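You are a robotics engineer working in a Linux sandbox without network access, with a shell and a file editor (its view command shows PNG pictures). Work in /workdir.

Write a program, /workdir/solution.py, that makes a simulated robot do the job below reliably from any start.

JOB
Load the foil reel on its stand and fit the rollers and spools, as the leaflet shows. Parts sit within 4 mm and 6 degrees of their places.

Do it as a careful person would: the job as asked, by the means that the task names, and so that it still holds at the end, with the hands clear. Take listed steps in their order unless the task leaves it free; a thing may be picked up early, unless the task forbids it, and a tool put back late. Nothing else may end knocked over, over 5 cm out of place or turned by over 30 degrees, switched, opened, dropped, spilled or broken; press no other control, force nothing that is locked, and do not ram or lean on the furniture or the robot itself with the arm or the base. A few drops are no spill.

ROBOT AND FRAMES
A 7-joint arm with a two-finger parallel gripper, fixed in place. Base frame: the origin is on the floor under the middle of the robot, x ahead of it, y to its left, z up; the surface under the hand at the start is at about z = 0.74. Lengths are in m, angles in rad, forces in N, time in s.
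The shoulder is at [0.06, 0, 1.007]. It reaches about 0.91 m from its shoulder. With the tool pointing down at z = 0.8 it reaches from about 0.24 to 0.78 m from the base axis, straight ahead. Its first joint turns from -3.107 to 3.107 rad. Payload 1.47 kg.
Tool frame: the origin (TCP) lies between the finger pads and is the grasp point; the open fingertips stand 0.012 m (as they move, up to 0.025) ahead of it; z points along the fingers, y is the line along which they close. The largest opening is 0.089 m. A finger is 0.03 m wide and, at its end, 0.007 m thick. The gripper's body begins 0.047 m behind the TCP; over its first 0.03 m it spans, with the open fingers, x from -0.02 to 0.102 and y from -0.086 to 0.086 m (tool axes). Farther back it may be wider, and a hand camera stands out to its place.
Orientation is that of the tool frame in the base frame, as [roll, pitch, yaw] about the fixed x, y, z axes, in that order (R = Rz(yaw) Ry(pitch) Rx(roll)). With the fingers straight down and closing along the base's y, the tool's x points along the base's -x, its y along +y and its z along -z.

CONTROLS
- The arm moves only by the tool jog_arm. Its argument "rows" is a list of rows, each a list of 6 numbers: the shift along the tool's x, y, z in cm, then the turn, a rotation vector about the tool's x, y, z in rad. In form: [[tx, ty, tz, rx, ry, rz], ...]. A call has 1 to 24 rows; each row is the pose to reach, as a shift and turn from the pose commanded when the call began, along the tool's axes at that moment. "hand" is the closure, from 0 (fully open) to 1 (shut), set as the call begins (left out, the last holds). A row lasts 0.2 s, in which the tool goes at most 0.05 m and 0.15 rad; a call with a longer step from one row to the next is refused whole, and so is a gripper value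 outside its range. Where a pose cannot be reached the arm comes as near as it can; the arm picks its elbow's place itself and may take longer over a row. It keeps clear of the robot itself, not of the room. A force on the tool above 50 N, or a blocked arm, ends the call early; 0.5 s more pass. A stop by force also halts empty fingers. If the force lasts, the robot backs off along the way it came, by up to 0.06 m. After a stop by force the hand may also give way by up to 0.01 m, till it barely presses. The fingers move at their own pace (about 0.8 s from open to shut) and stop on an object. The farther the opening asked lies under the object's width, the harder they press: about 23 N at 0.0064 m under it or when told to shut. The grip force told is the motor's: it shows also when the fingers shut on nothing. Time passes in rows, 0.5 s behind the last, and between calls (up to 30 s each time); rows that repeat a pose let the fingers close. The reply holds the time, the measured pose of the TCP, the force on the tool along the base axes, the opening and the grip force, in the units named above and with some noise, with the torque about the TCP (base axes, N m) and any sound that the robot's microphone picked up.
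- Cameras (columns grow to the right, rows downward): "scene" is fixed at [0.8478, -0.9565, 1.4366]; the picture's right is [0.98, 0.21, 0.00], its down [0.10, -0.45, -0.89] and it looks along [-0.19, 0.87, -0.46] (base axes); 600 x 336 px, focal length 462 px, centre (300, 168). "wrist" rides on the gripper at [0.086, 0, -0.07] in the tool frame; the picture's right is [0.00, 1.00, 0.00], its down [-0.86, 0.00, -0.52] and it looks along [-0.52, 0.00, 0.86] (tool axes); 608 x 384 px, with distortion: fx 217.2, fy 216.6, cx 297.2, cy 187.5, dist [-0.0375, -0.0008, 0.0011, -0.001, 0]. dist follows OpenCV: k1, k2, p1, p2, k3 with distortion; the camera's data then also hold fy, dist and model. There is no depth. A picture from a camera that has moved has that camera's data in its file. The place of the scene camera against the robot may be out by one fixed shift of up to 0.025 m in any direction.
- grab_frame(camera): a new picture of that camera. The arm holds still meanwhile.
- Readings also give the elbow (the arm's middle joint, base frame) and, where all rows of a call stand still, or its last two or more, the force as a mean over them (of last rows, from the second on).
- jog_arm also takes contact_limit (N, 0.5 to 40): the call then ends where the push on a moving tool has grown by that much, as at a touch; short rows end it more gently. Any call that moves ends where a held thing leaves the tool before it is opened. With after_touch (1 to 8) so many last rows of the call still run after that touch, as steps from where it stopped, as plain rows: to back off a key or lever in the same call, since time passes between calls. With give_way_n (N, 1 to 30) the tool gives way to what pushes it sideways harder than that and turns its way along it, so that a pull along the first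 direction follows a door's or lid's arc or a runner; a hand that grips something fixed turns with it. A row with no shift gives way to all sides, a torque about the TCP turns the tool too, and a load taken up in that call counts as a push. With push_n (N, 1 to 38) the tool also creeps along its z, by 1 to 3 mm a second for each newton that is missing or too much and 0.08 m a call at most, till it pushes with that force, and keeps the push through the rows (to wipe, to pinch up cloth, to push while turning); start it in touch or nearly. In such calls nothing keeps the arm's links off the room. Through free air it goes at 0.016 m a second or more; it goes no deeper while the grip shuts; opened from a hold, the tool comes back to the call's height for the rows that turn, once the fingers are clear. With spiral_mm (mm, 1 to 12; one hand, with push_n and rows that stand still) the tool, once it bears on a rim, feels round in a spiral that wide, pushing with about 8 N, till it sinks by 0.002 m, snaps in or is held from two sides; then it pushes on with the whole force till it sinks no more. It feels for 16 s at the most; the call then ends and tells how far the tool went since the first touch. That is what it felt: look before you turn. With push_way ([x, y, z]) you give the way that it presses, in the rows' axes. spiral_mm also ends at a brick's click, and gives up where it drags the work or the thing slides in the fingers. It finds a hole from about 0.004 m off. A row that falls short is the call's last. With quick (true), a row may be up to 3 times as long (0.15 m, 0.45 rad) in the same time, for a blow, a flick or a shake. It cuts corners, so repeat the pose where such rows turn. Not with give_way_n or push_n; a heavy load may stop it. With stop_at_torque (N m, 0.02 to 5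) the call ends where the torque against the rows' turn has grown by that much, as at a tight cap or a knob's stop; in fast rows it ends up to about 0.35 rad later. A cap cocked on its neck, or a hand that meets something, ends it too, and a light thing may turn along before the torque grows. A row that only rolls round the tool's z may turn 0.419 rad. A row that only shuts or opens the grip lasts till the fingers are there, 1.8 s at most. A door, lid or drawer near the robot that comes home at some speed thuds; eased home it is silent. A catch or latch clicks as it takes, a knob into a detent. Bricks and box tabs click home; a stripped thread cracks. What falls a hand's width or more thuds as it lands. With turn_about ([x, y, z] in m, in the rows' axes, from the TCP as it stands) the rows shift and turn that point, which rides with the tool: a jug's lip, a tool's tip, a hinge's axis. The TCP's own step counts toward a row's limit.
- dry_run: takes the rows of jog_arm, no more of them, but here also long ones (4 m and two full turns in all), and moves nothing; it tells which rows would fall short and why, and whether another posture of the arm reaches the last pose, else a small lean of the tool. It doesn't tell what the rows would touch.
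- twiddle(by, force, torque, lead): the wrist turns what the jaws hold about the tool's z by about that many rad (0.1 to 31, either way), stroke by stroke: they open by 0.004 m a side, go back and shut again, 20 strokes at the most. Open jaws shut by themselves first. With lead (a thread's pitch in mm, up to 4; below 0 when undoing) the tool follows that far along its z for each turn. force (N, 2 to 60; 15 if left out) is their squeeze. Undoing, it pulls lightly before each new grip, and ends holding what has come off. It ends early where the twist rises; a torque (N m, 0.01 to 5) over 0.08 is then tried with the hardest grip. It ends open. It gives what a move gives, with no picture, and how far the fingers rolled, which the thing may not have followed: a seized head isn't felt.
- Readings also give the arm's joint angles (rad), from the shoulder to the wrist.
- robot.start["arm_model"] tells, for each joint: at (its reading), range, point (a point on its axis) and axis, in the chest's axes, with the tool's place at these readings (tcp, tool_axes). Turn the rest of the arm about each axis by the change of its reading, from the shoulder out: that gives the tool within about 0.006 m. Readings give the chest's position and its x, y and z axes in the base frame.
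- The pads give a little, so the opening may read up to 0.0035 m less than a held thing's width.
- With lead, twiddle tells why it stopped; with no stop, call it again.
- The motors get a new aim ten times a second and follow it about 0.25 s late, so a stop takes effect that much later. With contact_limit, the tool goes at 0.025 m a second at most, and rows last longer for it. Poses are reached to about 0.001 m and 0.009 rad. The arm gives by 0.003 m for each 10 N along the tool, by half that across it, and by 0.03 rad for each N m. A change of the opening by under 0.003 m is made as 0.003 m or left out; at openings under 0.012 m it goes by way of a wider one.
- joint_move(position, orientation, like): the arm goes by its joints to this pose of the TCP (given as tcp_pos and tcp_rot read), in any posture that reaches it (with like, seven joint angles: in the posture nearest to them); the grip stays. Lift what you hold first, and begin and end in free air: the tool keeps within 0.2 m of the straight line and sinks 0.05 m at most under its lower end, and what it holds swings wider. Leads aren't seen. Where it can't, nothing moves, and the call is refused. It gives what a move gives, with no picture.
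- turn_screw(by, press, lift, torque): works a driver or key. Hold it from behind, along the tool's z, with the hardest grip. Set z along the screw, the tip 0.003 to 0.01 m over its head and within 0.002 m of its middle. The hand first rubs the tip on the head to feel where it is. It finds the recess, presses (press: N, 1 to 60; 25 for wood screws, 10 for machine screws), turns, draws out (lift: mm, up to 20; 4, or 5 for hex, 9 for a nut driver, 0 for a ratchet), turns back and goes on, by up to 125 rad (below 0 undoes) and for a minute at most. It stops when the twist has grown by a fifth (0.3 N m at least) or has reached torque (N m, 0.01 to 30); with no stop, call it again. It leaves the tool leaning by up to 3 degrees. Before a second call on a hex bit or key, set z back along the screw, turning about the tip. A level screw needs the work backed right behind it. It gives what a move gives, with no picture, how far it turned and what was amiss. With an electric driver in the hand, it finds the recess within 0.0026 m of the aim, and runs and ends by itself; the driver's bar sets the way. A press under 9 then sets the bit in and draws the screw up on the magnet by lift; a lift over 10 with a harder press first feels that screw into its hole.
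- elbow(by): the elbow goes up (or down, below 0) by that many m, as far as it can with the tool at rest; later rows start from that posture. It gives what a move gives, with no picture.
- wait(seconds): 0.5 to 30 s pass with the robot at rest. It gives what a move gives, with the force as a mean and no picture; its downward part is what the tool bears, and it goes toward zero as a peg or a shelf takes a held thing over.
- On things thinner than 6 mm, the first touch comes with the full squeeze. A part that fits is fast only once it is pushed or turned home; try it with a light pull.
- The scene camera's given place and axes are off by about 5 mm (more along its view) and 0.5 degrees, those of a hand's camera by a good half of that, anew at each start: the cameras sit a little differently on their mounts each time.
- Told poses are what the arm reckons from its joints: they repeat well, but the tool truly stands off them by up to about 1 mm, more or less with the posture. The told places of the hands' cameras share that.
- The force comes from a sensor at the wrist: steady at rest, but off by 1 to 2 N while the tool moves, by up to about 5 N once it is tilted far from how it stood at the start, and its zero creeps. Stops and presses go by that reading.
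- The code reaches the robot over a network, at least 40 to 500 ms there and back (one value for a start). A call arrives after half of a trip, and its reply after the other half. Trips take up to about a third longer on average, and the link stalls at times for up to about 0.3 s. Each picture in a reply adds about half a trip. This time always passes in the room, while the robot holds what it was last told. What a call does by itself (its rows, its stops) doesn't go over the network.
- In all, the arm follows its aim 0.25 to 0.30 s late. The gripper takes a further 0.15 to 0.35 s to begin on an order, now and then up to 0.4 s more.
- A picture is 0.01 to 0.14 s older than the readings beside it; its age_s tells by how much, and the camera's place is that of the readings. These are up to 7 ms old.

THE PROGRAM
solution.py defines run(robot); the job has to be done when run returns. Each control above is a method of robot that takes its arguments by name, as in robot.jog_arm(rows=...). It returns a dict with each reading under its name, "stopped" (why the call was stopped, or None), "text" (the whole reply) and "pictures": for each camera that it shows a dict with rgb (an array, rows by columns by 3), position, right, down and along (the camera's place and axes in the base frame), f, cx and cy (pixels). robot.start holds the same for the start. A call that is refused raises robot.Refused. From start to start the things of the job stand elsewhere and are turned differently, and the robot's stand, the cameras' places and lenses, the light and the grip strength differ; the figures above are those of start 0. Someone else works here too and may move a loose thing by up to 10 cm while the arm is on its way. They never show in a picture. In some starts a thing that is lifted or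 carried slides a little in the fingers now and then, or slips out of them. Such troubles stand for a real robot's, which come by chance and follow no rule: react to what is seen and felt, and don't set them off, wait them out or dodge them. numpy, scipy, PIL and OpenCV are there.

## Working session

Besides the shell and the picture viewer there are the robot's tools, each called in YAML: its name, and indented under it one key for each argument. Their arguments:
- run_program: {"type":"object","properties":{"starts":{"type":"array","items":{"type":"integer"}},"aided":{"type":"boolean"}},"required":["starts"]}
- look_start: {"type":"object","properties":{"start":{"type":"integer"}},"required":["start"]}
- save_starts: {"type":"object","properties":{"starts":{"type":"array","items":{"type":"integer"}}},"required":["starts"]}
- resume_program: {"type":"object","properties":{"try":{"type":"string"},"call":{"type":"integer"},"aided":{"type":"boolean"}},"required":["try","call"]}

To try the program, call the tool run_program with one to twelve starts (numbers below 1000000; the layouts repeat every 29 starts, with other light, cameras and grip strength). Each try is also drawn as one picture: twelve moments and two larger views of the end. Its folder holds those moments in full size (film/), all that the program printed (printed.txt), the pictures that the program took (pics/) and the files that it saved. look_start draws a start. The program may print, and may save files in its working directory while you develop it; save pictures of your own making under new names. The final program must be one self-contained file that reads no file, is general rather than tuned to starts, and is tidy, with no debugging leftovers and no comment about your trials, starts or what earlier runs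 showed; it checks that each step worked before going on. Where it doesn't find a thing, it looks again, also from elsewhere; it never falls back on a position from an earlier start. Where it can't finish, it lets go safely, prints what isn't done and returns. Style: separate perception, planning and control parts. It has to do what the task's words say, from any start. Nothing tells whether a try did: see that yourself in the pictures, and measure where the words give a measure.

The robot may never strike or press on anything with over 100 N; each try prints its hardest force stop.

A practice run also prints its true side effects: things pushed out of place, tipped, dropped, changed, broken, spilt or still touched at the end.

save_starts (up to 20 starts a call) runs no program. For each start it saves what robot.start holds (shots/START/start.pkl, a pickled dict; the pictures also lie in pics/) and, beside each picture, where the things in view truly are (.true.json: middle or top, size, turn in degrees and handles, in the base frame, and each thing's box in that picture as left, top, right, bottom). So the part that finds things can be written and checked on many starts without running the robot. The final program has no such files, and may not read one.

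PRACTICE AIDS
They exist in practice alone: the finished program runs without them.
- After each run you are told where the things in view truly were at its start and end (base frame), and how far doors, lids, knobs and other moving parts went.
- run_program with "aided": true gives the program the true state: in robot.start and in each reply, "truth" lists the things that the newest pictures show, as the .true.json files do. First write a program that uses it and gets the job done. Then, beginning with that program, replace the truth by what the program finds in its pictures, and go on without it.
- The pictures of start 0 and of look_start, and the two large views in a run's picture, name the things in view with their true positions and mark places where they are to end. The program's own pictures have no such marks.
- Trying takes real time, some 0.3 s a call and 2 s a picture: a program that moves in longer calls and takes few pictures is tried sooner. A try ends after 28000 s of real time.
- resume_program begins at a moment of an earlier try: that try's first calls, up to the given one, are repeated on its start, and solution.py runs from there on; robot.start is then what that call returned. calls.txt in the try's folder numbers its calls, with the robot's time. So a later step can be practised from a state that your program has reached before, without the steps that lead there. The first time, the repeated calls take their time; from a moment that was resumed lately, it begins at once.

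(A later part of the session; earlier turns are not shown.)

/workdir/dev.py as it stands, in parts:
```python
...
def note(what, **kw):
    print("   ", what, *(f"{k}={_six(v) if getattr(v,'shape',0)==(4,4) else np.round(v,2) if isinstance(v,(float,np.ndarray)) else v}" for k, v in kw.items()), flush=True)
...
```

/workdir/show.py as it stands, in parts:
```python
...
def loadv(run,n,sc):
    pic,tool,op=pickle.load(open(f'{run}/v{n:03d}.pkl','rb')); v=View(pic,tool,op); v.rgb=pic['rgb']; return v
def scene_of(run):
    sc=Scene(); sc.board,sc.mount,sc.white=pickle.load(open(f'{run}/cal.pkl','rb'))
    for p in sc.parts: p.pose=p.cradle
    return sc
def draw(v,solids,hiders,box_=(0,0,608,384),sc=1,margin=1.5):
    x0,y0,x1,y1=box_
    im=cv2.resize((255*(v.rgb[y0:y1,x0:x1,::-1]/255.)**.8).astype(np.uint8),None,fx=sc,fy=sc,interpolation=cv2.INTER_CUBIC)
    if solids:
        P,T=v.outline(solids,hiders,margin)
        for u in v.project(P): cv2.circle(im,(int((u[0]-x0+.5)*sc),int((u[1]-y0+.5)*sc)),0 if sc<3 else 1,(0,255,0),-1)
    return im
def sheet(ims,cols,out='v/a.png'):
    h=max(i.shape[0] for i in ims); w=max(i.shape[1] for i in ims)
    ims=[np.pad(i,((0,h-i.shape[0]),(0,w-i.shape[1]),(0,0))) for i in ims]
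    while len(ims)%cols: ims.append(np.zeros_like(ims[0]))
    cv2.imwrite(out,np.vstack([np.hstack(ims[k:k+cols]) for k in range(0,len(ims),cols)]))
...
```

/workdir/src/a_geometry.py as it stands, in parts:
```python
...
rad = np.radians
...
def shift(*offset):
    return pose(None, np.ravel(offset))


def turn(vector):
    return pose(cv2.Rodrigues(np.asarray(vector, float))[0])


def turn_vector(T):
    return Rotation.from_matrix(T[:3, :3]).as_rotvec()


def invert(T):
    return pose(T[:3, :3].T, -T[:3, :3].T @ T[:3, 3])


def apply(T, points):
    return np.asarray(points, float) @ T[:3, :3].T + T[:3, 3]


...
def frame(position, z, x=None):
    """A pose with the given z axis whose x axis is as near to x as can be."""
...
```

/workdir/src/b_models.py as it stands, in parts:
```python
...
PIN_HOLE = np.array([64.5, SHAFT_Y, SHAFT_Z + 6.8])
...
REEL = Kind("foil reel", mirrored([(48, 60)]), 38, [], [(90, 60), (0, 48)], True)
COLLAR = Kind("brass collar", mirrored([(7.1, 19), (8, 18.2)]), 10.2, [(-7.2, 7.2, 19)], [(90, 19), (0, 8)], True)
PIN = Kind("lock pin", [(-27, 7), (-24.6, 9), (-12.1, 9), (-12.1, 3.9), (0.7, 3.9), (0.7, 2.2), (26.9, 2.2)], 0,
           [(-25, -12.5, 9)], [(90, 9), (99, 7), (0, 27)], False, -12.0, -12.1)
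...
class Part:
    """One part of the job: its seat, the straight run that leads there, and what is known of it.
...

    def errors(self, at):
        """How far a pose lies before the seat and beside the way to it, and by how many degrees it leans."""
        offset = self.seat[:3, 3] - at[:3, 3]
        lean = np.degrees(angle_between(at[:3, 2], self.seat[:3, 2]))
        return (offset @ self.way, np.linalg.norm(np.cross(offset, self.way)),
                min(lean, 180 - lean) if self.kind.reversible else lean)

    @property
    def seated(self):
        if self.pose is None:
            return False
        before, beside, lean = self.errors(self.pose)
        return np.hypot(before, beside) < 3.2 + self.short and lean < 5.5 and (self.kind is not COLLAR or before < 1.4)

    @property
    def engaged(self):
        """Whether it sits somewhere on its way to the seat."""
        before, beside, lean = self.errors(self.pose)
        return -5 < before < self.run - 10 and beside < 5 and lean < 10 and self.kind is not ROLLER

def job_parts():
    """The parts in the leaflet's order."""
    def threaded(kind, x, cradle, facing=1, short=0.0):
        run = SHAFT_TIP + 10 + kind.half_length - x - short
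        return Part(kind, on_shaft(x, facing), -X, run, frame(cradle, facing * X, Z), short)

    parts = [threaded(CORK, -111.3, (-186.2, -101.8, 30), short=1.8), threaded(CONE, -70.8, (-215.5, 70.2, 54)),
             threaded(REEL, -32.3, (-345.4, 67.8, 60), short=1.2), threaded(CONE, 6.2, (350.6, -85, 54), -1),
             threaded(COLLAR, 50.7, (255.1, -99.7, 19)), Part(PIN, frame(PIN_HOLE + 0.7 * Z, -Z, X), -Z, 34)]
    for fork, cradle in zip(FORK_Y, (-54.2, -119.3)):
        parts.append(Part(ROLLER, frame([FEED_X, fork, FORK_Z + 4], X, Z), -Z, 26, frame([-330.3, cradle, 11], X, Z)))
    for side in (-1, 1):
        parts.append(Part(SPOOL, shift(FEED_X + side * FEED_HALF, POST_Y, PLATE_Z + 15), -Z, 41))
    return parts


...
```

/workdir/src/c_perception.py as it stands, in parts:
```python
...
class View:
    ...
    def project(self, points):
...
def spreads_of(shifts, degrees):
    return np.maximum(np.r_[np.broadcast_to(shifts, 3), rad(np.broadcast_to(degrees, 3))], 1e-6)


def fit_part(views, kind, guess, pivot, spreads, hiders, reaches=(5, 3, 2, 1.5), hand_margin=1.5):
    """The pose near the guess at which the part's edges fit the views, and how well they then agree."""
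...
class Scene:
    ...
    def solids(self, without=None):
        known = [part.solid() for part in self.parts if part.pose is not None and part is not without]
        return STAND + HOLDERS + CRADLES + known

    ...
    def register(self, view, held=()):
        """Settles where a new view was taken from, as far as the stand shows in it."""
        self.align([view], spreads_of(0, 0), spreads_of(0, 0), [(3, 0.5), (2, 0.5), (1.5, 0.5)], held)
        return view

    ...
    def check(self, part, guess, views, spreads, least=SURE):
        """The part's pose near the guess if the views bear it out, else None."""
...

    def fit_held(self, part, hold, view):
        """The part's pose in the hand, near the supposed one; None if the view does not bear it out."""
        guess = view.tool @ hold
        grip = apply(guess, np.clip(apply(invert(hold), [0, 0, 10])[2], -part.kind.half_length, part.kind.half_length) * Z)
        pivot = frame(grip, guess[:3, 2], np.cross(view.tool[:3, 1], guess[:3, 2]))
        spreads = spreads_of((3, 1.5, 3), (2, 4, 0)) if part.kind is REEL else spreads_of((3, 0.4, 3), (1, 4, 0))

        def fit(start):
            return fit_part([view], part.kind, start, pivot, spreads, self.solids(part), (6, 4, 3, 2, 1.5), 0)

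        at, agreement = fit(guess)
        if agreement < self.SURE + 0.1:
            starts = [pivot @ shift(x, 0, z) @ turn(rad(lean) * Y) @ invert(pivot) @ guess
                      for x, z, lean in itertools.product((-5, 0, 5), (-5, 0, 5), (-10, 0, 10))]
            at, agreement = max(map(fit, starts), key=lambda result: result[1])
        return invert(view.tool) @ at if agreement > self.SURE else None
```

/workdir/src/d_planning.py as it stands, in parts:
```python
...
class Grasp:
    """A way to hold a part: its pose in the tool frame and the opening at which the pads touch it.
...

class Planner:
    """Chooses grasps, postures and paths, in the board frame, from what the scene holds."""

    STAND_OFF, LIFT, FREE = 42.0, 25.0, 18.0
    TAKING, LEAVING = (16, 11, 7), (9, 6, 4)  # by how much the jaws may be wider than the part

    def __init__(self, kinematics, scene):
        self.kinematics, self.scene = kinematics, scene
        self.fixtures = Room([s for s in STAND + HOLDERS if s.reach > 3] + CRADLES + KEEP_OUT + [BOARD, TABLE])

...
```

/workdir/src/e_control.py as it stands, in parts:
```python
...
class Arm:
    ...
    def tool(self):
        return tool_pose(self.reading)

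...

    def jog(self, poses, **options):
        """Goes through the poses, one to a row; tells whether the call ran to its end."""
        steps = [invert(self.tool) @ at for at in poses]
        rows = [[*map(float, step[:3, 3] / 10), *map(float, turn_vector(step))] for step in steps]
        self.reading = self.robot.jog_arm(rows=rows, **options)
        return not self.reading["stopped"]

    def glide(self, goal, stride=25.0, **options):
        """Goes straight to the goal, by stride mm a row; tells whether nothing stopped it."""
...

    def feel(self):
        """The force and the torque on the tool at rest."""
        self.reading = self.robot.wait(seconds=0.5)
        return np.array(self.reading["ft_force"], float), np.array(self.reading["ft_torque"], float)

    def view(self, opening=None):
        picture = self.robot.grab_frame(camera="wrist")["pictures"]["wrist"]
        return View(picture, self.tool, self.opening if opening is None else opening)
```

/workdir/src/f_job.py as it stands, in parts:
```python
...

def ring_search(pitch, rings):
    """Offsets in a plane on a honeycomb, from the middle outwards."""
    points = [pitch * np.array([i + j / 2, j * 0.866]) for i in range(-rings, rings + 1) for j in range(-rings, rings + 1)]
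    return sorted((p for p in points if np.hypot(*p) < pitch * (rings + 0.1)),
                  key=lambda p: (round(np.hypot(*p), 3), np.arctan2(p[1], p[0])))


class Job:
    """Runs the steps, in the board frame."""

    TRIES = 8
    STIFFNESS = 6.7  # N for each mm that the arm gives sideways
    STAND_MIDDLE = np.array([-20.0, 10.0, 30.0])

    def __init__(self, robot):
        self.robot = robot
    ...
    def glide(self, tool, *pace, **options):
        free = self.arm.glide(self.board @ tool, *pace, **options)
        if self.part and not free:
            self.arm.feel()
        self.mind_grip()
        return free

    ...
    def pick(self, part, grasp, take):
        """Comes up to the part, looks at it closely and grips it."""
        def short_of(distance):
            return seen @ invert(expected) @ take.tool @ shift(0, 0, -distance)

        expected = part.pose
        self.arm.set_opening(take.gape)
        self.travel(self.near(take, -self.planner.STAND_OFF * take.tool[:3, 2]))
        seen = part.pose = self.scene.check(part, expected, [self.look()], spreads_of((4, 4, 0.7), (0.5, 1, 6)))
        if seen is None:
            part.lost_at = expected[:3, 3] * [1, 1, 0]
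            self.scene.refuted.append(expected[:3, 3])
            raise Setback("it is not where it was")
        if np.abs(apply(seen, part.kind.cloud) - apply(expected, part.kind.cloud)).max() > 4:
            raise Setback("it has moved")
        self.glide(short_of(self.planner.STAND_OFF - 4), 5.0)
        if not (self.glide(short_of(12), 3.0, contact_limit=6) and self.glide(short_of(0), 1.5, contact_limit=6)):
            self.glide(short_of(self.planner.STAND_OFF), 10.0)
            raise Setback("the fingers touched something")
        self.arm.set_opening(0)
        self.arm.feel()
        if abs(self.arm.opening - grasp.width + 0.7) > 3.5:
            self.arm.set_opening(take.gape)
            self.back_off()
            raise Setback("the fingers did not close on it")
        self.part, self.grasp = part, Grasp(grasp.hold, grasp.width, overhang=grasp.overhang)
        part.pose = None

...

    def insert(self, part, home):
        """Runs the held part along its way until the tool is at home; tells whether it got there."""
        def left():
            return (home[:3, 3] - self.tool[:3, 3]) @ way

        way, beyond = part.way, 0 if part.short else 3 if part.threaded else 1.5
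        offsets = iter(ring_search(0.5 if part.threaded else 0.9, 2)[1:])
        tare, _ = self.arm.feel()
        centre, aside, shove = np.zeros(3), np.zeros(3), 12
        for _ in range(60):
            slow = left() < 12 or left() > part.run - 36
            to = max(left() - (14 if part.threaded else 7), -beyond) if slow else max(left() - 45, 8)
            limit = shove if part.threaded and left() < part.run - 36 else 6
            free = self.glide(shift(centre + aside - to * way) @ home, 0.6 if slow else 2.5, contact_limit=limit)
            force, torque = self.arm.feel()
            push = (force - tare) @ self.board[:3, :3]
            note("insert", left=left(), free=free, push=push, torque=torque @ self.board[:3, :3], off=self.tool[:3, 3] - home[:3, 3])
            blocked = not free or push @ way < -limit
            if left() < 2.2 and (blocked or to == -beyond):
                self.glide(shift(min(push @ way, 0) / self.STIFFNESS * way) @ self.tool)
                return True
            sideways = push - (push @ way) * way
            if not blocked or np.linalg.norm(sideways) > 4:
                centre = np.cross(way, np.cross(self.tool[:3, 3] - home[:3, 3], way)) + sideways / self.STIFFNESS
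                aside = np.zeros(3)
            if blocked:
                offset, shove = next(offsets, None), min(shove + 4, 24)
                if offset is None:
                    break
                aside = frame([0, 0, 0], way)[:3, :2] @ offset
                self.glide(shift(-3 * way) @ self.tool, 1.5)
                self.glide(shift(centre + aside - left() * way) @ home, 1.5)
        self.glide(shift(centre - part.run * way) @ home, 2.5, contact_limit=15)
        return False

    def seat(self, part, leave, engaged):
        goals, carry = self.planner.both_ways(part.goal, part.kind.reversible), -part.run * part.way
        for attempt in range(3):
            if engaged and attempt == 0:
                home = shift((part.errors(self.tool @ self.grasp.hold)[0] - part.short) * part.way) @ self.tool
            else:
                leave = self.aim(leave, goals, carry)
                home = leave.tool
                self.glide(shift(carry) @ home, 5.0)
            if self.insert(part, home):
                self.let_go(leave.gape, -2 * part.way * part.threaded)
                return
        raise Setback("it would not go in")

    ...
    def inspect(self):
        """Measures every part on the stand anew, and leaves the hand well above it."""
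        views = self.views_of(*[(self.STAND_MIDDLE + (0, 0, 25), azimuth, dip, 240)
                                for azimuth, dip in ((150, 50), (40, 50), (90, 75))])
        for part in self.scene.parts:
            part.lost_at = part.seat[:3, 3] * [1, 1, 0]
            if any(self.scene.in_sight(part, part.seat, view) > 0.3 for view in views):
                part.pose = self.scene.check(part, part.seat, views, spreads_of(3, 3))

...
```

```bash
cd /workdir; grep -v "register d\|^  view" runs/011_start3/printed.txt | head -120 | cut -c1-190
```

```text
-- call 105 t=256: foil reel
== foil reel 0.8s G0.5 [ 29.57 -45.75  44.79  -0.64   0.    -0.77] take z[-0.77  0.64 -0.  ] x[-0.64 -0.77  0.  ] c1.8 leave z[-0.77  0.63 -0.11] x[-0.64 -0.75  0.13] c3.0
    opening 44.5 -> 43.9 F=0.1
    check foil reel at=[-345.34   67.36   60.6     1.     -0.      0.  ] d=[ 0.06 -0.44  0.6 ] agree=0.78
    opening 0.0 -> 27.6 F=27.8
    gripped opening=27.6 force=[-0.1 -0.3  1.4] q=[0.89 0.51 0.13 2.34 2.46 1.31 1.71]
    held d=[-1.83 -1.93 -0.36  1.28 -1.32 -1.07] agree=0.74 t=0.04
    held d=[-0.01  0.8   0.83 -0.   -0.02  0.  ] agree=0.76 t=0.04
    insert left=155.3 free=True push=[0.21 0.07 0.  ] torque=[-0.01 -0.35 -0.01] off=[155.3   -0.22  -0.03]
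    insert left=141.65 free=True push=[ 0.14  0.   -0.1 ] torque=[-0.01 -0.34 -0.02] off=[141.65  -0.29   0.34]
    insert left=126.66 free=True push=[ 0.   0.  -0.1] torque=[-0.01 -0.34 -0.03] off=[126.66  -0.01   0.7 ]
    insert left=82.18 free=True push=[ 0.07  0.21 -0.1 ] torque=[-0.02 -0.35 -0.  ] off=[82.18  0.05  0.7 ]
    insert left=37.28 free=True push=[-0.21  0.07 -0.2 ] torque=[-0.02 -0.35 -0.04] off=[37.28  0.54  0.59]
    insert left=7.8 free=True push=[ 0.07 -0.07 -0.3 ] torque=[ 0.01 -0.33 -0.03] off=[7.8  0.33 0.42]
    insert left=-0.19 free=True push=[-0.14 -0.28 -0.  ] torque=[-0.05 -0.35  0.02] off=[-0.19  0.26  0.4 ]
    opening 32.5 -> 32.4 F=0.5
    check foil reel at=[-31.34  79.95  93.76   1.    -0.01  -0.01] d=[-0.22 -1.05 -1.34] agree=0.85
    confirm errors=[0.96 1.28 0.69] seated=True
-- call 144 t=345: core cone
== core cone 1.0s G1.2 [-32.5    0.    17.76  -1.     0.     0.  ] take z[-0.  0. -1.] x[ 1.  0. -0.] c0.2 leave z[-0.  0. -1.] x[ 1.  0. -0.] c0.1
    opening 52.0 -> 52.0 F=0.1
    check core cone at=[350.57 -87.31  54.22  -1.     0.02  -0.  ] d=[-0.03 -2.31  0.22] agree=0.82
    opening 0.0 -> 36.1 F=27.6
    gripped opening=36.1 force=[-0.3  0.4  0.4] q=[-0.02  0.45 -0.04  1.88  0.02  0.82  0.74]
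    held d=[ 0.67 -0.19  0.38 -0.    0.16 -0.3 ] agree=0.59 t=0.04
    insert left=107.27 free=True push=[ 0.21  0.07 -0.1 ] torque=[-0.02 -0.15  0.01] off=[107.27  -0.24  -0.05]
    insert left=92.07 free=True push=[ 0.07  0.35 -0.1 ] torque=[-0.06 -0.16  0.01] off=[92.07 -0.04 -0.05]
    insert left=78.56 free=True push=[0.14 0.28 0.  ] torque=[-0.05 -0.15  0.01] off=[78.56 -0.11 -0.36]
    insert left=33.17 free=True push=[-0.71 -2.12 -0.9 ] torque=[-0.08 -0.18  0.15] off=[33.17 -0.13 -0.07]
    insert left=8.56 free=True push=[-0.35 -0.49 -1.  ] torque=[-0.05 -0.13  0.04] off=[ 8.56 -0.14 -0.28]
    insert left=-0.84 free=True push=[ 3.96 -3.25  2.4 ] torque=[-0.06 -0.06  0.18] off=[-0.84 -0.07  1.62]
    opening 42.0 -> 42.1 F=0.1
    check core cone at=[ 6.3  80.48 96.09 -1.    0.   -0.03] d=[ 1.08  0.42 -0.65] agree=0.54
    confirm errors=[0.1  1.1  1.99] seated=True
-- call 178 t=423: brass collar
== brass collar 0.9s G0.0 [ 0.    0.   17.58 -1.    0.    0.  ] take z[ 0. -0. -1.] x[-1. -0. -0.] c0.0 leave z[-0.  0. -1.] x[ 1. -0. -0.] c1.3
    opening 54.0 -> 54.1 F=0.0
    check brass collar at=[254.74 -99.72  18.68   1.     0.     0.  ] d=[-0.36 -0.02 -0.32] agree=0.68
    opening 0.0 -> 36.8 F=27.9
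    gripped opening=36.8 force=[-0.1  0.7  0.2] q=[ 0.05  0.26  0.07  2.3  -0.03  0.59 -2.23]
    held d=[-1.23  0.04 -0.19  0.   -0.46  0.05] agree=0.67 t=0.03
    insert left=33.82 free=True push=[ 0.    0.14 -0.1 ] torque=[-0.04 -0.08  0.01] off=[33.82  0.55  0.21]
    insert left=20.46 free=True push=[ 0.28 -0.99 -0.4 ] torque=[-0.05 -0.05  0.02] off=[20.46  0.06  0.1 ]
    insert left=6.95 free=True push=[ 0.56 -1.27  0.2 ] torque=[-0.03 -0.07  0.03] off=[6.95 0.   0.28]
    insert left=0.66 free=True push=[ 6.22 -0.43  0.2 ] torque=[-0.01 -0.1   0.09] off=[ 0.66 -0.49  0.48]
    opening 47.0 -> 47.1 F=0.1
    check brass collar at=[51.27 80.32 94.95 -1.    0.   -0.  ] d=[-0.15  0.48 -0.42] agree=0.73
    confirm errors=[0.57 0.05 0.03] seated=True
-- call 207 t=491: lock pin
== lock pin 0.9s G1.7 [-25.75   0.    21.    -1.     0.     0.  ] take z[ 0.1  -0.14 -0.98] x[-0.82 -0.57 -0.  ] c1.2 leave z[-1. -0. -0.] x[-0. -0.  1.] c1.2
    opening 25.0 -> 25.3 F=0.0
    check lock pin at=[397.89  99.68   8.78   0.84   0.54   0.  ] d=[-0.69  2.78 -0.22] agree=0.69
    opening 0.0 -> 17.7 F=27.8
    gripped opening=17.7 force=[-0.3  0.2  0.4] q=[ 0.18  1.02  0.05  1.02 -0.22  1.18 -2.63]
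    held d=[-2.21  1.26  1.03 -0.    1.48 -1.08] agree=0.75 t=0.04
    held d=[-0.7   0.12  0.59  0.01  0.59  0.08] agree=0.75 t=0.04
    insert left=27.4 free=True push=[0.07 0.07 0.2 ] torque=[-0.04  0.04  0.02] off=[ 0.44  0.35 27.4 ]
    STOP stopped in row 10: the force on the tool changed by as much as was ask [-0.8, 0.2, 0.5]
    insert left=25.4 free=False push=[-0.   0.   0.5] torque=[-0.04  0.06  0.01] off=[ 0.16  0.21 25.4 ]
    STOP stopped in row 12: the force on the tool changed by as much as was ask [-0.7, 0.2, 0.5]
    insert left=25.4 free=False push=[-0.    0.14  0.4 ] torque=[-0.05  0.06  0.04] off=[-0.54  0.63 25.4 ]
    STOP stopped in row 11: the force on the tool changed by as much as was ask [-0.8, 0.7, 0.6]
    insert left=25.6 free=False push=[-2.62  0.92  0.2 ] torque=[-0.01  0.18  0.04] off=[ 0.66  0.7  25.6 ]
    STOP stopped in row 11: the force on the tool changed by as much as was ask [-0.7, 0.3, 0.7]
    insert left=25.5 free=False push=[-0.14  0.14  0.3 ] torque=[-0.04  0.09  0.02] off=[ 0.94 -0.   25.5 ]
    STOP stopped in row 12: the force on the tool changed by as much as was ask [-0.7, 0.5, 0.5]
    insert left=25.6 free=False push=[-0.07  0.21  0.5 ] torque=[-0.04  0.07  0.04] off=[ 1.22 -0.   25.6 ]
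    STOP stopped in row 12: the force on the tool changed by as much as was ask [-0.8, 0.6, 0.5]
    insert left=25.4 free=False push=[-0.07  0.35  0.5 ] torque=[-0.04  0.08  0.06] off=[ 0.3  -0.64 25.4 ]
    STOP stopped in row 11: the force on the tool changed by as much as was ask [-0.7, 0.5, 0.5]
    insert left=25.5 free=False push=[0.21 0.35 0.3 ] torque=[-0.05  0.08  0.07] off=[ 0.23  0.14 25.5 ]
    STOP stopped in row 12: the force on the tool changed by as much as was ask [-0.9, 0.6, -0.6]
    insert left=24.2 free=False push=[0.14 0.42 0.1 ] torque=[-0.04  0.08  0.07] off=[-1.53  0.91 24.2 ]
    STOP stopped in row 9: the force on the tool changed by as much as was aske [-0.7, 0.4, 0.4]
    insert left=25.4 free=False push=[0.21 0.35 0.3 ] torque=[-0.04  0.08  0.07] off=[ 0.45  2.05 25.4 ]
    STOP stopped in row 11: the force on the tool changed by as much as was ask [-0.3, 0.6, 0.6]
    insert left=25.4 free=False push=[0.35 0.35 0.2 ] torque=[-0.04  0.06  0.06] off=[ 1.36  1.41 25.4 ]
    STOP stopped in row 12: the force on the tool changed by as much as was ask [-0.4, 0.3, 0.6]
    insert left=25.7 free=False push=[-2.19  0.35  0.3 ] torque=[-0.05  0.19  0.08] off=[ 1.15 -0.07 25.7 ]
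    STOP stopped in row 12: the force on the tool changed by as much as was ask [-0.4, 0.5, 0.6]
    insert left=25.4 free=False push=[0.21 0.35 0.4 ] torque=[-0.04  0.06  0.07] off=[ 0.09 -1.42 25.4 ]
    insert left=21.5 free=True push=[-0.07  0.35 -0.1 ] torque=[-0.04  0.08  0.05] off=[-1.18  0.14 21.5 ]
    insert left=14.1 free=True push=[0.14 0.42 0.2 ] torque=[-0.04  0.06  0.06] off=[-1.03  0.56 14.1 ]
    insert left=7.7 free=True push=[-1.7   2.26  1.3 ] torque=[0.06 0.16 0.02] off=[-1.24  0.62  7.7 ]
    insert left=1.6 free=True push=[0.21 0.07 3.2 ] torque=[-0.04  0.1   0.07] off=[-1.37  0.48  1.6 ]
    STOP stopped in row 6: the force on the tool changed by as much as was aske [-0.7, 0.6, 0.9]
    insert left=1.7 free=False push=[-0.28  0.42  0.6 ] torque=[-0.04  0.07  0.08] off=[-1.44  0.41  1.7 ]
    opening 27.0 -> 26.5 F=0.0
    check lock pin at=[ 63.17  80.2  104.34   0.     0.    -1.  ] d=[-0.02 -0.42  0.24] agree=0.86
    confirm errors=[1.84 1.34 0.25] seated=True
-- call 304 t=666: guide roller
== guide roller 0.4s G2.0 [ 0.    0.   20.96 -1.    0.    0.  ] take z[ 0. -0. -1.] x[-1. -0. -0.] c0.4 leave z[ 0.    0.64 -0.77] x[ 1. -0. -0.] c0.6
    opening 38.0 -> 37.5 F=0.0
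    check guide roller at=[-330.33  -54.41   10.88    1.     -0.     -0.01] d=[-0.03 -0.21 -0.12] agree=0.8
    opening 0.0 -> 21.6 F=27.8
    gripped opening=21.6 force=[-2.5 -0.2  0.3] q=[ 1.36  0.39  0.06  2.1  -0.03  0.64 -0.91]
    held d=[-1.79  0.32  2.35  0.   -1.84  0.26] agree=0.62 t=0.07
    held d=[-0.49 -0.15  0.28  0.   -0.2  -0.09] agree=0.62 t=0.04
    insert left=19.14 free=True push=[-0.14 -0.14  0.1 ] torque=[-0.06 -0.11 -0.03] off=[ 0.31  0.58 19.14]
    insert left=11.94 free=True push=[-0.21  0.07  0.3 ] torque=[-0.11 -0.1  -0.04] off=[ 0.1  -0.05 11.94]
    insert left=6.24 free=True push=[-0.29  3.25  3.1 ] torque=[-0.02 -0.25  0.17] off=[-0.04  1.09  6.24]
    insert left=-0.66 free=True push=[1.41 0.56 4.8 ] torque=[-0.01  0.18  0.35] off=[ 0.31  1.31 -0.66]
    insert left=-0.66 free=True push=[0.07 1.05 5.7 ] torque=[-0.    0.35  0.2 ] off=[ 0.17  1.31 -0.66]
    opening 31.0 -> 30.8 F=0.1
    check guide roller at=[-31.43  -9.18  39.48  -1.     0.01  -0.  ] d=[ 0.15 -0.71  0.53] agree=0.69
    confirm errors=[-0.12  0.62  0.41] seated=True
-- call 339 t=733: guide roller
== guide roller 0.3s G2.0 [ 0.    0.   20.96 -1.    0.    0.  ] take z[ 0. -0. -1.] x[-1. -0. -0.] c0.4 leave z[-0.  0. -1.] x[ 1. -0. -0.] c0.0
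    opening 38.0 -> 38.0 F=0.1
    check guide roller at=[-331.2  -119.16   10.88    1.     -0.      0.01] d=[-0.9   0.14 -0.12] agree=0.73
    opening 0.0 -> 21.6 F=27.7
    gripped opening=21.6 force=[-1.9 -1.4  1.2] q=[ 1.44  0.27  0.07  2.3  -0.04  0.58 -0.81]
    swing [ 0.8  -0.07  0.    2.43  0.    0.78  1.58] [ 0.91 -0.07 -0.12  2.44 -0.01  0.78  1.59] [ 0.72  0.3  -0.45  0.05 -0.1  -0.13]
    held d=[-0.91 -0.1   0.64 -0.   -0.04 -0.  ] agree=0.7 t=0.04
    insert left=19.59 free=True push=[0.07 0.07 0.1 ] torque=[-0.08 -0.04 -0.  ] off=[-0.15 -0.17 19.59]
    insert left=12.19 free=True push=[0.14 0.14 0.1 ] torque=[-0.1  -0.03 -0.  ] off=[ 0.36 -0.23 12.19]
    insert left=5.49 free=True push=[0.07 0.21 0.1 ] torque=[-0.12 -0.05  0.01] off=[ 0.29 -0.02  5.49]
    STOP stopped in row 12: the force on the tool changed by as much as was ask [-0.4, 0.6, 1.6]
    insert left=0.59 free=False push=[ 0.21 -0.07  1.2 ] torque=[-0.12  0.01  0.02] off=[ 0.37 -0.22  0.59]
    opening 31.0 -> 30.8 F=0.0
```

View /workdir/runs/011_start3/film.png

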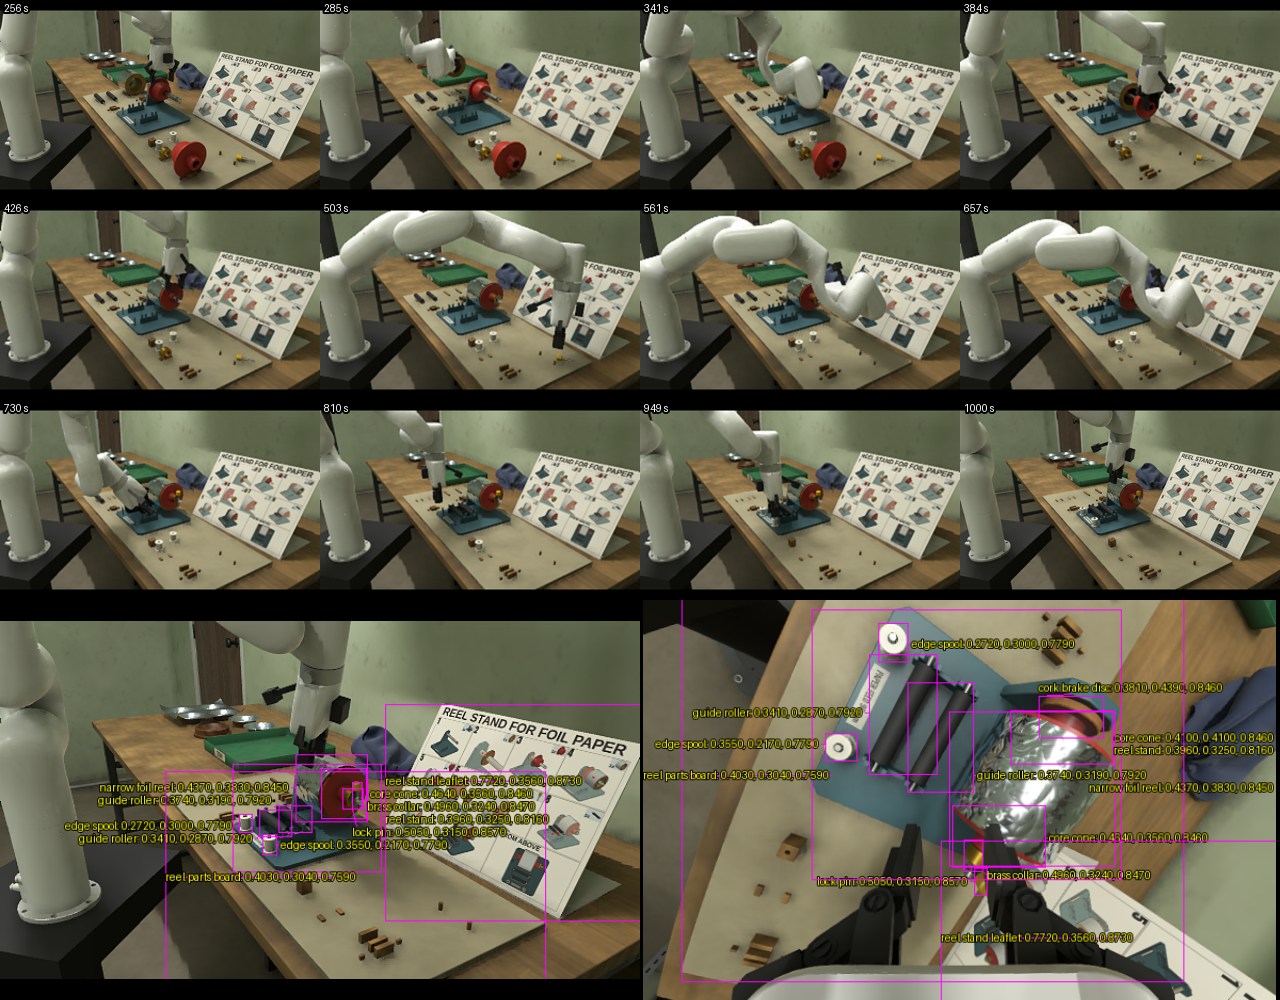

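```bash
cd /workdir; export OMP_NUM_THREADS=1; grep -n "view\|lock pin" runs/011_start3/printed.txt | sed -n 10,26p | cut -c1-100; grep -v "register d\|^  view" runs/011_start3/printed.txt | sed -n 120,165p | cut -c1-190
cat > t1.py <<'E'
from show import *
run='runs/011_start3'; sc=scene_of(run)
for p in sc.parts[:5]: p.pose=p.seat
for p in sc.parts[5:]: p.pose=None
ims=[]
for n in (26,27,28,51):
    v=loadv(run,n,sc); sc.register(v)
    u=v.project(np.array([[64.5,80.3,112.]]))[0].astype(int); b=(u[0]-50,u[1]-55,u[0]+50,u[1]+55)
    ims.append(draw(v,[],[],b,3)); 
sheet(ims,4)
E
python t1.py
```

```text
65:  view 24 t=491
69:-- call 207 t=491: lock pin
70:== lock pin 0.9s G1.7 [-25.75   0.    21.    -1.     0.     0.  ] take z[ 0.1  -0.14 -0.98] x[-0.
72:  view 25 t=502
74:    check lock pin at=[397.89  99.68   8.78   0.84   0.54   0.  ] d=[-0.69  2.78 -0.22] agree=0.6
77:  view 26 t=522
80:  view 27 t=524
115:  view 28 t=666
117:    check lock pin at=[ 63.17  80.2  104.34   0.     0.    -1.  ] d=[-0.02 -0.42  0.24] agree=0.
122:  view 29 t=676
127:  view 30 t=699
130:  view 31 t=702
139:  view 32 t=733
146:  view 33 t=740
152:  view 34 t=758
161:  view 35 t=787
168:  view 36 t=793
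    opening 31.0 -> 30.8 F=0.0
    check guide roller at=[-30.99 -55.17  40.17  -1.    -0.     0.  ] d=[ 0.24  0.06 -0.02] agree=0.76
    confirm errors=[0.57 0.58 0.28] seated=True
-- call 367 t=787: edge spool
== edge spool 0.5s G1.6 [ 0.    0.   14.86 -0.    0.   -1.  ] take z[-0.  0. -1.] x[ 0.71 -0.71 -0.  ] c0.0 leave z[-0. -0. -1.] x[ 0.17  0.98 -0.  ] c0.1
    opening 41.8 -> 42.1 F=0.1
    check edge spool at=[179.18 -19.93  14.83   0.01   0.     1.  ] d=[ 0.51  1.26 -0.17] agree=0.6
    opening 0.0 -> 25.3 F=28.1
    gripped opening=25.3 force=[-0.1  0.7  0.2] q=[ 0.35  0.35 -0.    2.18  0.02  0.62  1.89]
    held d=[ 0.05 -0.19  0.86  0.41 -0.53 -0.  ] agree=0.65 t=0.03
    insert left=33.89 free=True push=[ 0.07 -0.07  0.1 ] torque=[-0.07 -0.08  0.01] off=[ 0.3  -0.3  33.89]
    insert left=27.09 free=True push=[0. 0. 0.] torque=[-0.09 -0.09  0.01] off=[ 0.31 -0.58 27.09]
    insert left=20.19 free=True push=[ 0.07 -0.07  0.1 ] torque=[-0.07 -0.07  0.01] off=[ 0.38 -0.37 20.19]
    insert left=13.79 free=True push=[0.14 0.14 0.2 ] torque=[-0.09 -0.08  0.01] off=[ 0.24 -0.37 13.79]
    insert left=6.79 free=True push=[0.28 0.14 0.1 ] torque=[-0.1  -0.06  0.01] off=[ 0.11 -0.65  6.79]
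    insert left=-0.91 free=True push=[0.14 0.14 0.  ] torque=[-0.1  -0.07  0.02] off=[ 0.25 -0.5  -0.91]
    insert left=-0.91 free=True push=[0.07 0.07 0.1 ] torque=[-0.09 -0.08  0.01] off=[ 0.18 -0.43 -0.91]
    opening 34.8 -> 34.5 F=0.1
    check edge spool at=[-89.91 -94.89  26.53   0.01  -0.     1.  ] d=[-0.04  0.62  0.44] agree=0.73
    confirm errors=[-0.47  0.22  0.71] seated=True
-- call 401 t=851: edge spool
== edge spool 0.2s G1.6 [ 0.    0.   14.86 -0.    0.   -1.  ] take z[-0. -0. -1.] x[ 1.    0.09 -0.  ] c0.0 leave z[-0. -0. -1.] x[ 0.17  0.98 -0.  ] c0.1
    opening 41.8 -> 41.2 F=0.1
    check edge spool at=[203.2  -91.9   14.73  -0.     0.     1.  ] d=[-0.22  0.71 -0.27] agree=0.67
    opening 0.0 -> 25.3 F=28.3
    gripped opening=25.3 force=[0.1 0.6 0.7] q=[ 0.22  0.21  0.    2.39 -0.02  0.53  0.94]
    held d=[-0.49 -0.05  1.65  0.23 -1.45 -0.  ] agree=0.66 t=0.04
    insert left=33.61 free=True push=[ 0.07 -0.07  0.1 ] torque=[-0.08 -0.04  0.01] off=[ 0.19 -0.11 33.61]
    STOP stopped in row 9: the force on the tool changed by as much as was aske [-0.2, 0.2, 0.7]
    insert left=32.61 free=False push=[-0.    0.14  0.1 ] torque=[-0.1  -0.06  0.01] off=[ 0.26  0.39 32.61]
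    insert left=30.71 free=True push=[ 1.34 -0.63  4.  ] torque=[-0.09 -0.12  0.02] off=[ 0.69  1.23 30.71]
    insert left=21.91 free=True push=[-0.07 -0.21  0.2 ] torque=[-0.06 -0.05  0.01] off=[ 0.06  0.17 21.91]
    STOP stopped in row 6: the force on the tool changed by as much as was aske [0.1, 0.4, 0.8]
    insert left=20.61 free=False push=[ 0.07 -0.21  0.2 ] torque=[-0.05 -0.04  0.01] off=[ 0.41  0.24 20.61]
    STOP stopped in row 6: the force on the tool changed by as much as was aske [-0.2, -0.3, 0.5]
    insert left=22.61 free=False push=[ 1.06 -3.46  1.5 ] torque=[-0.07 -0.03  0.02] off=[ 0.48  0.74 22.61]
    STOP stopped in row 9: the force on the tool changed by as much as was aske [0.7, 0.5, 0.8]
    insert left=22.81 free=False push=[ 0.21 -0.35 -0.3 ] torque=[-0.06 -0.02  0.01] off=[ 0.55  0.38 22.81]
    insert left=19.41 free=True push=[-2.41  1.41  1.  ] torque=[-0.01  0.06  0.01] off=[ 0.41 -1.32 19.41]
    insert left=12.11 free=True push=[-0.07 -0.07  0.1 ] torque=[-0.06 -0.04  0.01] off=[ 0.07 -1.67 12.11]
    insert left=5.41 free=True push=[ 0.21 -0.21  0.  ] torque=[-0.04 -0.01  0.01] off=[ 0.14 -1.75  5.41]
    insert left=-1.29 free=True push=[0.49 0.21 1.4 ] torque=[-0.04  0.01  0.01] off=[-0.13 -1.61 -1.29]
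    opening 34.8 -> 35.2 F=0.0
    check edge spool at=[ 27.02 -95.8   26.03  -0.02  -0.     1.  ] d=[-0.05  0.75  0.32] agree=0.7
    confirm errors=[-0.97  0.81  1.07] seated=True
    check cork brake disc at=[-111.15   80.12   94.55    1.      0.01   -0.  ] d=[ 0.15 -0.18 -0.45] agree=0.72
```

View /workdir/v/a.png

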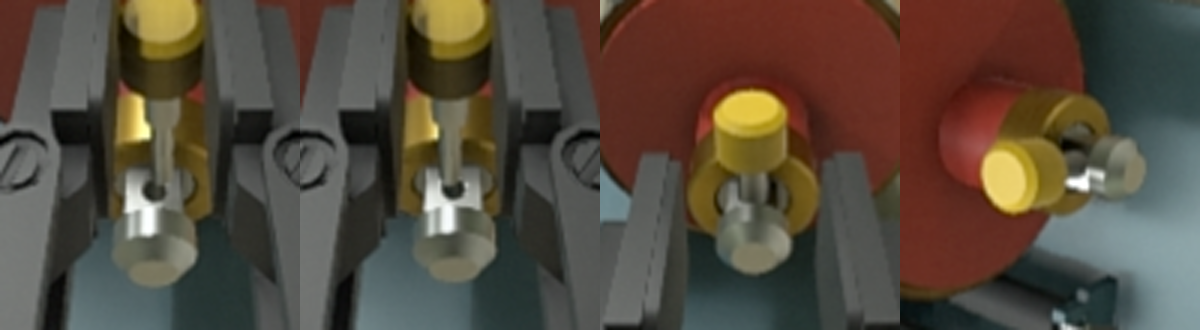

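```bash
cd /workdir; export OMP_NUM_THREADS=1 OPENBLAS_NUM_THREADS=1
python - <<'E'
p='src/b_models.py'; s=open(p).read()
s=s.replace("(0.7, 3.9), (0.7, 2.2)","(3.2, 3.9), (3.2, 2.2)").replace("Part(PIN, frame(PIN_HOLE + 0.7 * Z, -Z, X), -Z, 34)","Part(PIN, frame(PIN_HOLE + 3.2 * Z, -Z, X), -Z, 33)")
open(p,'w').write(s)

p='src/c_perception.py'; s=open(p).read()
old=s[s.index("    def fit_held(self"):]
new='''    def fit_held(self, part, hold, view):
        """The part's pose in the hand, near the supposed one; None if the view does not bear it out.

        One view tells little about distance, so that is kept as supposed unless the part has plainly slid.
        """
        guess = view.tool @ hold
        grip = apply(guess, np.clip(apply(invert(hold), [0, 0, 10])[2], -part.kind.half_length, part.kind.half_length) * Z)
        closing = view.tool[:3, 1]
        across = np.cross(closing, guess[:3, 3] - view.eye)
        pivot = frame(grip, np.cross(across, closing), across)

        def fit(start, depth):
            spreads = spreads_of((3, 1.5, depth), (2, 4, 2)) if part.kind is REEL else spreads_of((3, 0.4, depth), (1, 4, 1))
            return fit_part([view], part.kind, start, pivot, spreads, self.solids(part), (6, 4, 3, 2, 1.5), 0)

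        (kept, firm), (at, agreement) = fit(guess, 0.1), fit(guess, 3)
        if agreement < self.SURE + 0.12:
            starts = [pivot @ shift(x, 0, z) @ turn(rad(lean) * Y) @ invert(pivot) @ guess
                      for x, z, lean in itertools.product((-12, -6, 0, 6, 12), (-6, 0, 6), (-24, -12, 0, 12, 24))]
            at, agreement = max((fit(start, 3) for start in starts), key=lambda result: result[1])
        slide = np.abs(apply(invert(pivot) @ at @ invert(guess), grip))
        note("fit_held", firm=firm, loose=agreement, slide=apply(invert(pivot) @ at @ invert(guess), grip))
        if slide[0] < 2.5 and slide[2] < 4.5 and firm > max(self.SURE, agreement - 0.15):
            at = kept
        return invert(view.tool) @ at if agreement > self.SURE else None
'''
s=s.replace(old,new); open(p,'w').write(s)

p='src/d_planning.py'; s=open(p).read()
s=s.replace('''class Planner:
''','''class HoleHunt:
    """Where a hole may be, across the way into it, given the spots at which the part has met its rim."""

    def __init__(self, centre, way, sight):
        axes = frame([0, 0, 0], way, sight)[:3, :2]  # a view places a thing worst along its line of sight
        steps = np.array(list(itertools.product(np.arange(-4, 4.1, 0.25), np.arange(-2.5, 2.6, 0.25))))
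        self.spots = centre + steps @ axes.T
        self.odds = (1 + np.sum((steps / [1.3, 0.7]) ** 2, 1) / 3) ** -2.5

    def after_miss(self, spot):
        """The likeliest spot, now that this one has failed."""
        self.odds *= 1 - 0.92 * np.exp(-(np.linalg.norm(self.spots - spot, axis=1) / 0.85) ** 4)
        return self.spots[self.odds.argmax()]


class Planner:
''')
open(p,'w').write(s)

p='src/e_control.py'; s=open(p).read()
old=s[s.index("    def feel(self"):s.index("    def view(self")]
s=s.replace(old,'''    def pause(self):
        self.reading = self.robot.wait(seconds=0.5)

''')
s=s.replace('''    def jog(self, poses''','''    @property
    def force(self):
        return np.array(self.reading["ft_force"], float)

    def jog(self, poses''')
open(p,'w').write(s)

p='src/f_job.py'; s=open(p).read()
old=s[s.index("def ring_search"):s.index("class Job:")]; s=s.replace(old,'')
old=s[s.index("    def insert(self"):s.index("    def seat(self")]
new='''    def insert(self, part, home):
        """Runs the held part along its way until the tool is at home; tells whether it got there."""
        def place():
            offset = self.tool[:3, 3] - home[:3, 3]
            return -offset @ way, offset - (offset @ way) * way

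        way, pressed = part.way, part.threaded and not part.short
        beyond = 4 if pressed else 0 if part.short else 1
        self.arm.pause()
        tare, (left, _) = self.arm.force, place()
        centre, hunt, rim, shove = np.zeros(3), None, np.inf, 12
        for _ in range(28):
            entering = left > part.run - 36
            slow = entering or left < 12
            to = max(left - (14 if part.threaded else 7), -beyond) if slow else max(left - 45, 8)
            limit = shove if part.threaded and not entering else 6
            free = self.glide(shift(centre - to * way) @ home, 0.6 if slow else 2.5, contact_limit=limit)
            push, (left, beside) = (self.arm.force - tare) @ self.board[:3, :3], place()
            note("insert", left=left, free=free, push=push, beside=beside)
            resistance, blocked = -push @ way, not free or -push @ way > limit
            if (left < 2.2 and (blocked or to == -beyond)) or (left < 0.4 and not pressed):
                self.glide(shift(-max(resistance, 0) / self.STIFFNESS * way) @ self.tool)
                return True
            sideways = push + resistance * way
            if np.linalg.norm(sideways) > (4 if blocked else 1.5):
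                centre = beside + sideways / self.STIFFNESS
            elif blocked:
                if left < rim - 3:
                    hunt, rim = HoleHunt(centre, way, (home @ self.planner.kinematics.camera)[:3, 2]), left
                centre = hunt.after_miss(beside)
            if blocked:
                shove = min(shove + 4, 24)
                self.glide(shift(-1.5 * way) @ self.tool, 1.5)
                self.glide(shift(centre - (left + 4) * way) @ home, 1.5)
                left, _ = place()
        self.glide(shift(centre - part.run * way) @ home, 2.5, contact_limit=15)
        return False

'''
s=s.replace(old,new).replace("self.arm.feel","self.arm.pause")
s=s.replace('''        self.part, self.grasp = part, Grasp(grasp.hold, grasp.width, overhang=grasp.overhang)
''','''        miss = invert(self.tool) @ short_of(0)  # the pads centre the part and square it, but leave the rest of the miss
        hold = shift(miss[:3, 3] * [1, 0, 1]) @ turn(turn_vector(miss) * Y) @ grasp.hold
        self.part, self.grasp = part, Grasp(hold, grasp.width, overhang=grasp.overhang)
''')
s=s.replace("spreads_of((4, 4, 0.7), (0.5, 1, 6))","spreads_of((4, 4, 0.4), (0.5, 2, 6))")
s=s.replace("part.pose = self.scene.check(part, part.seat, views, spreads_of(3, 3))","part.pose = self.scene.check(part, part.pose, views, spreads_of(3, 3))")
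open(p,'w').write(s)
E
./build.sh dev.py
```

```text
1813 solution.py
```

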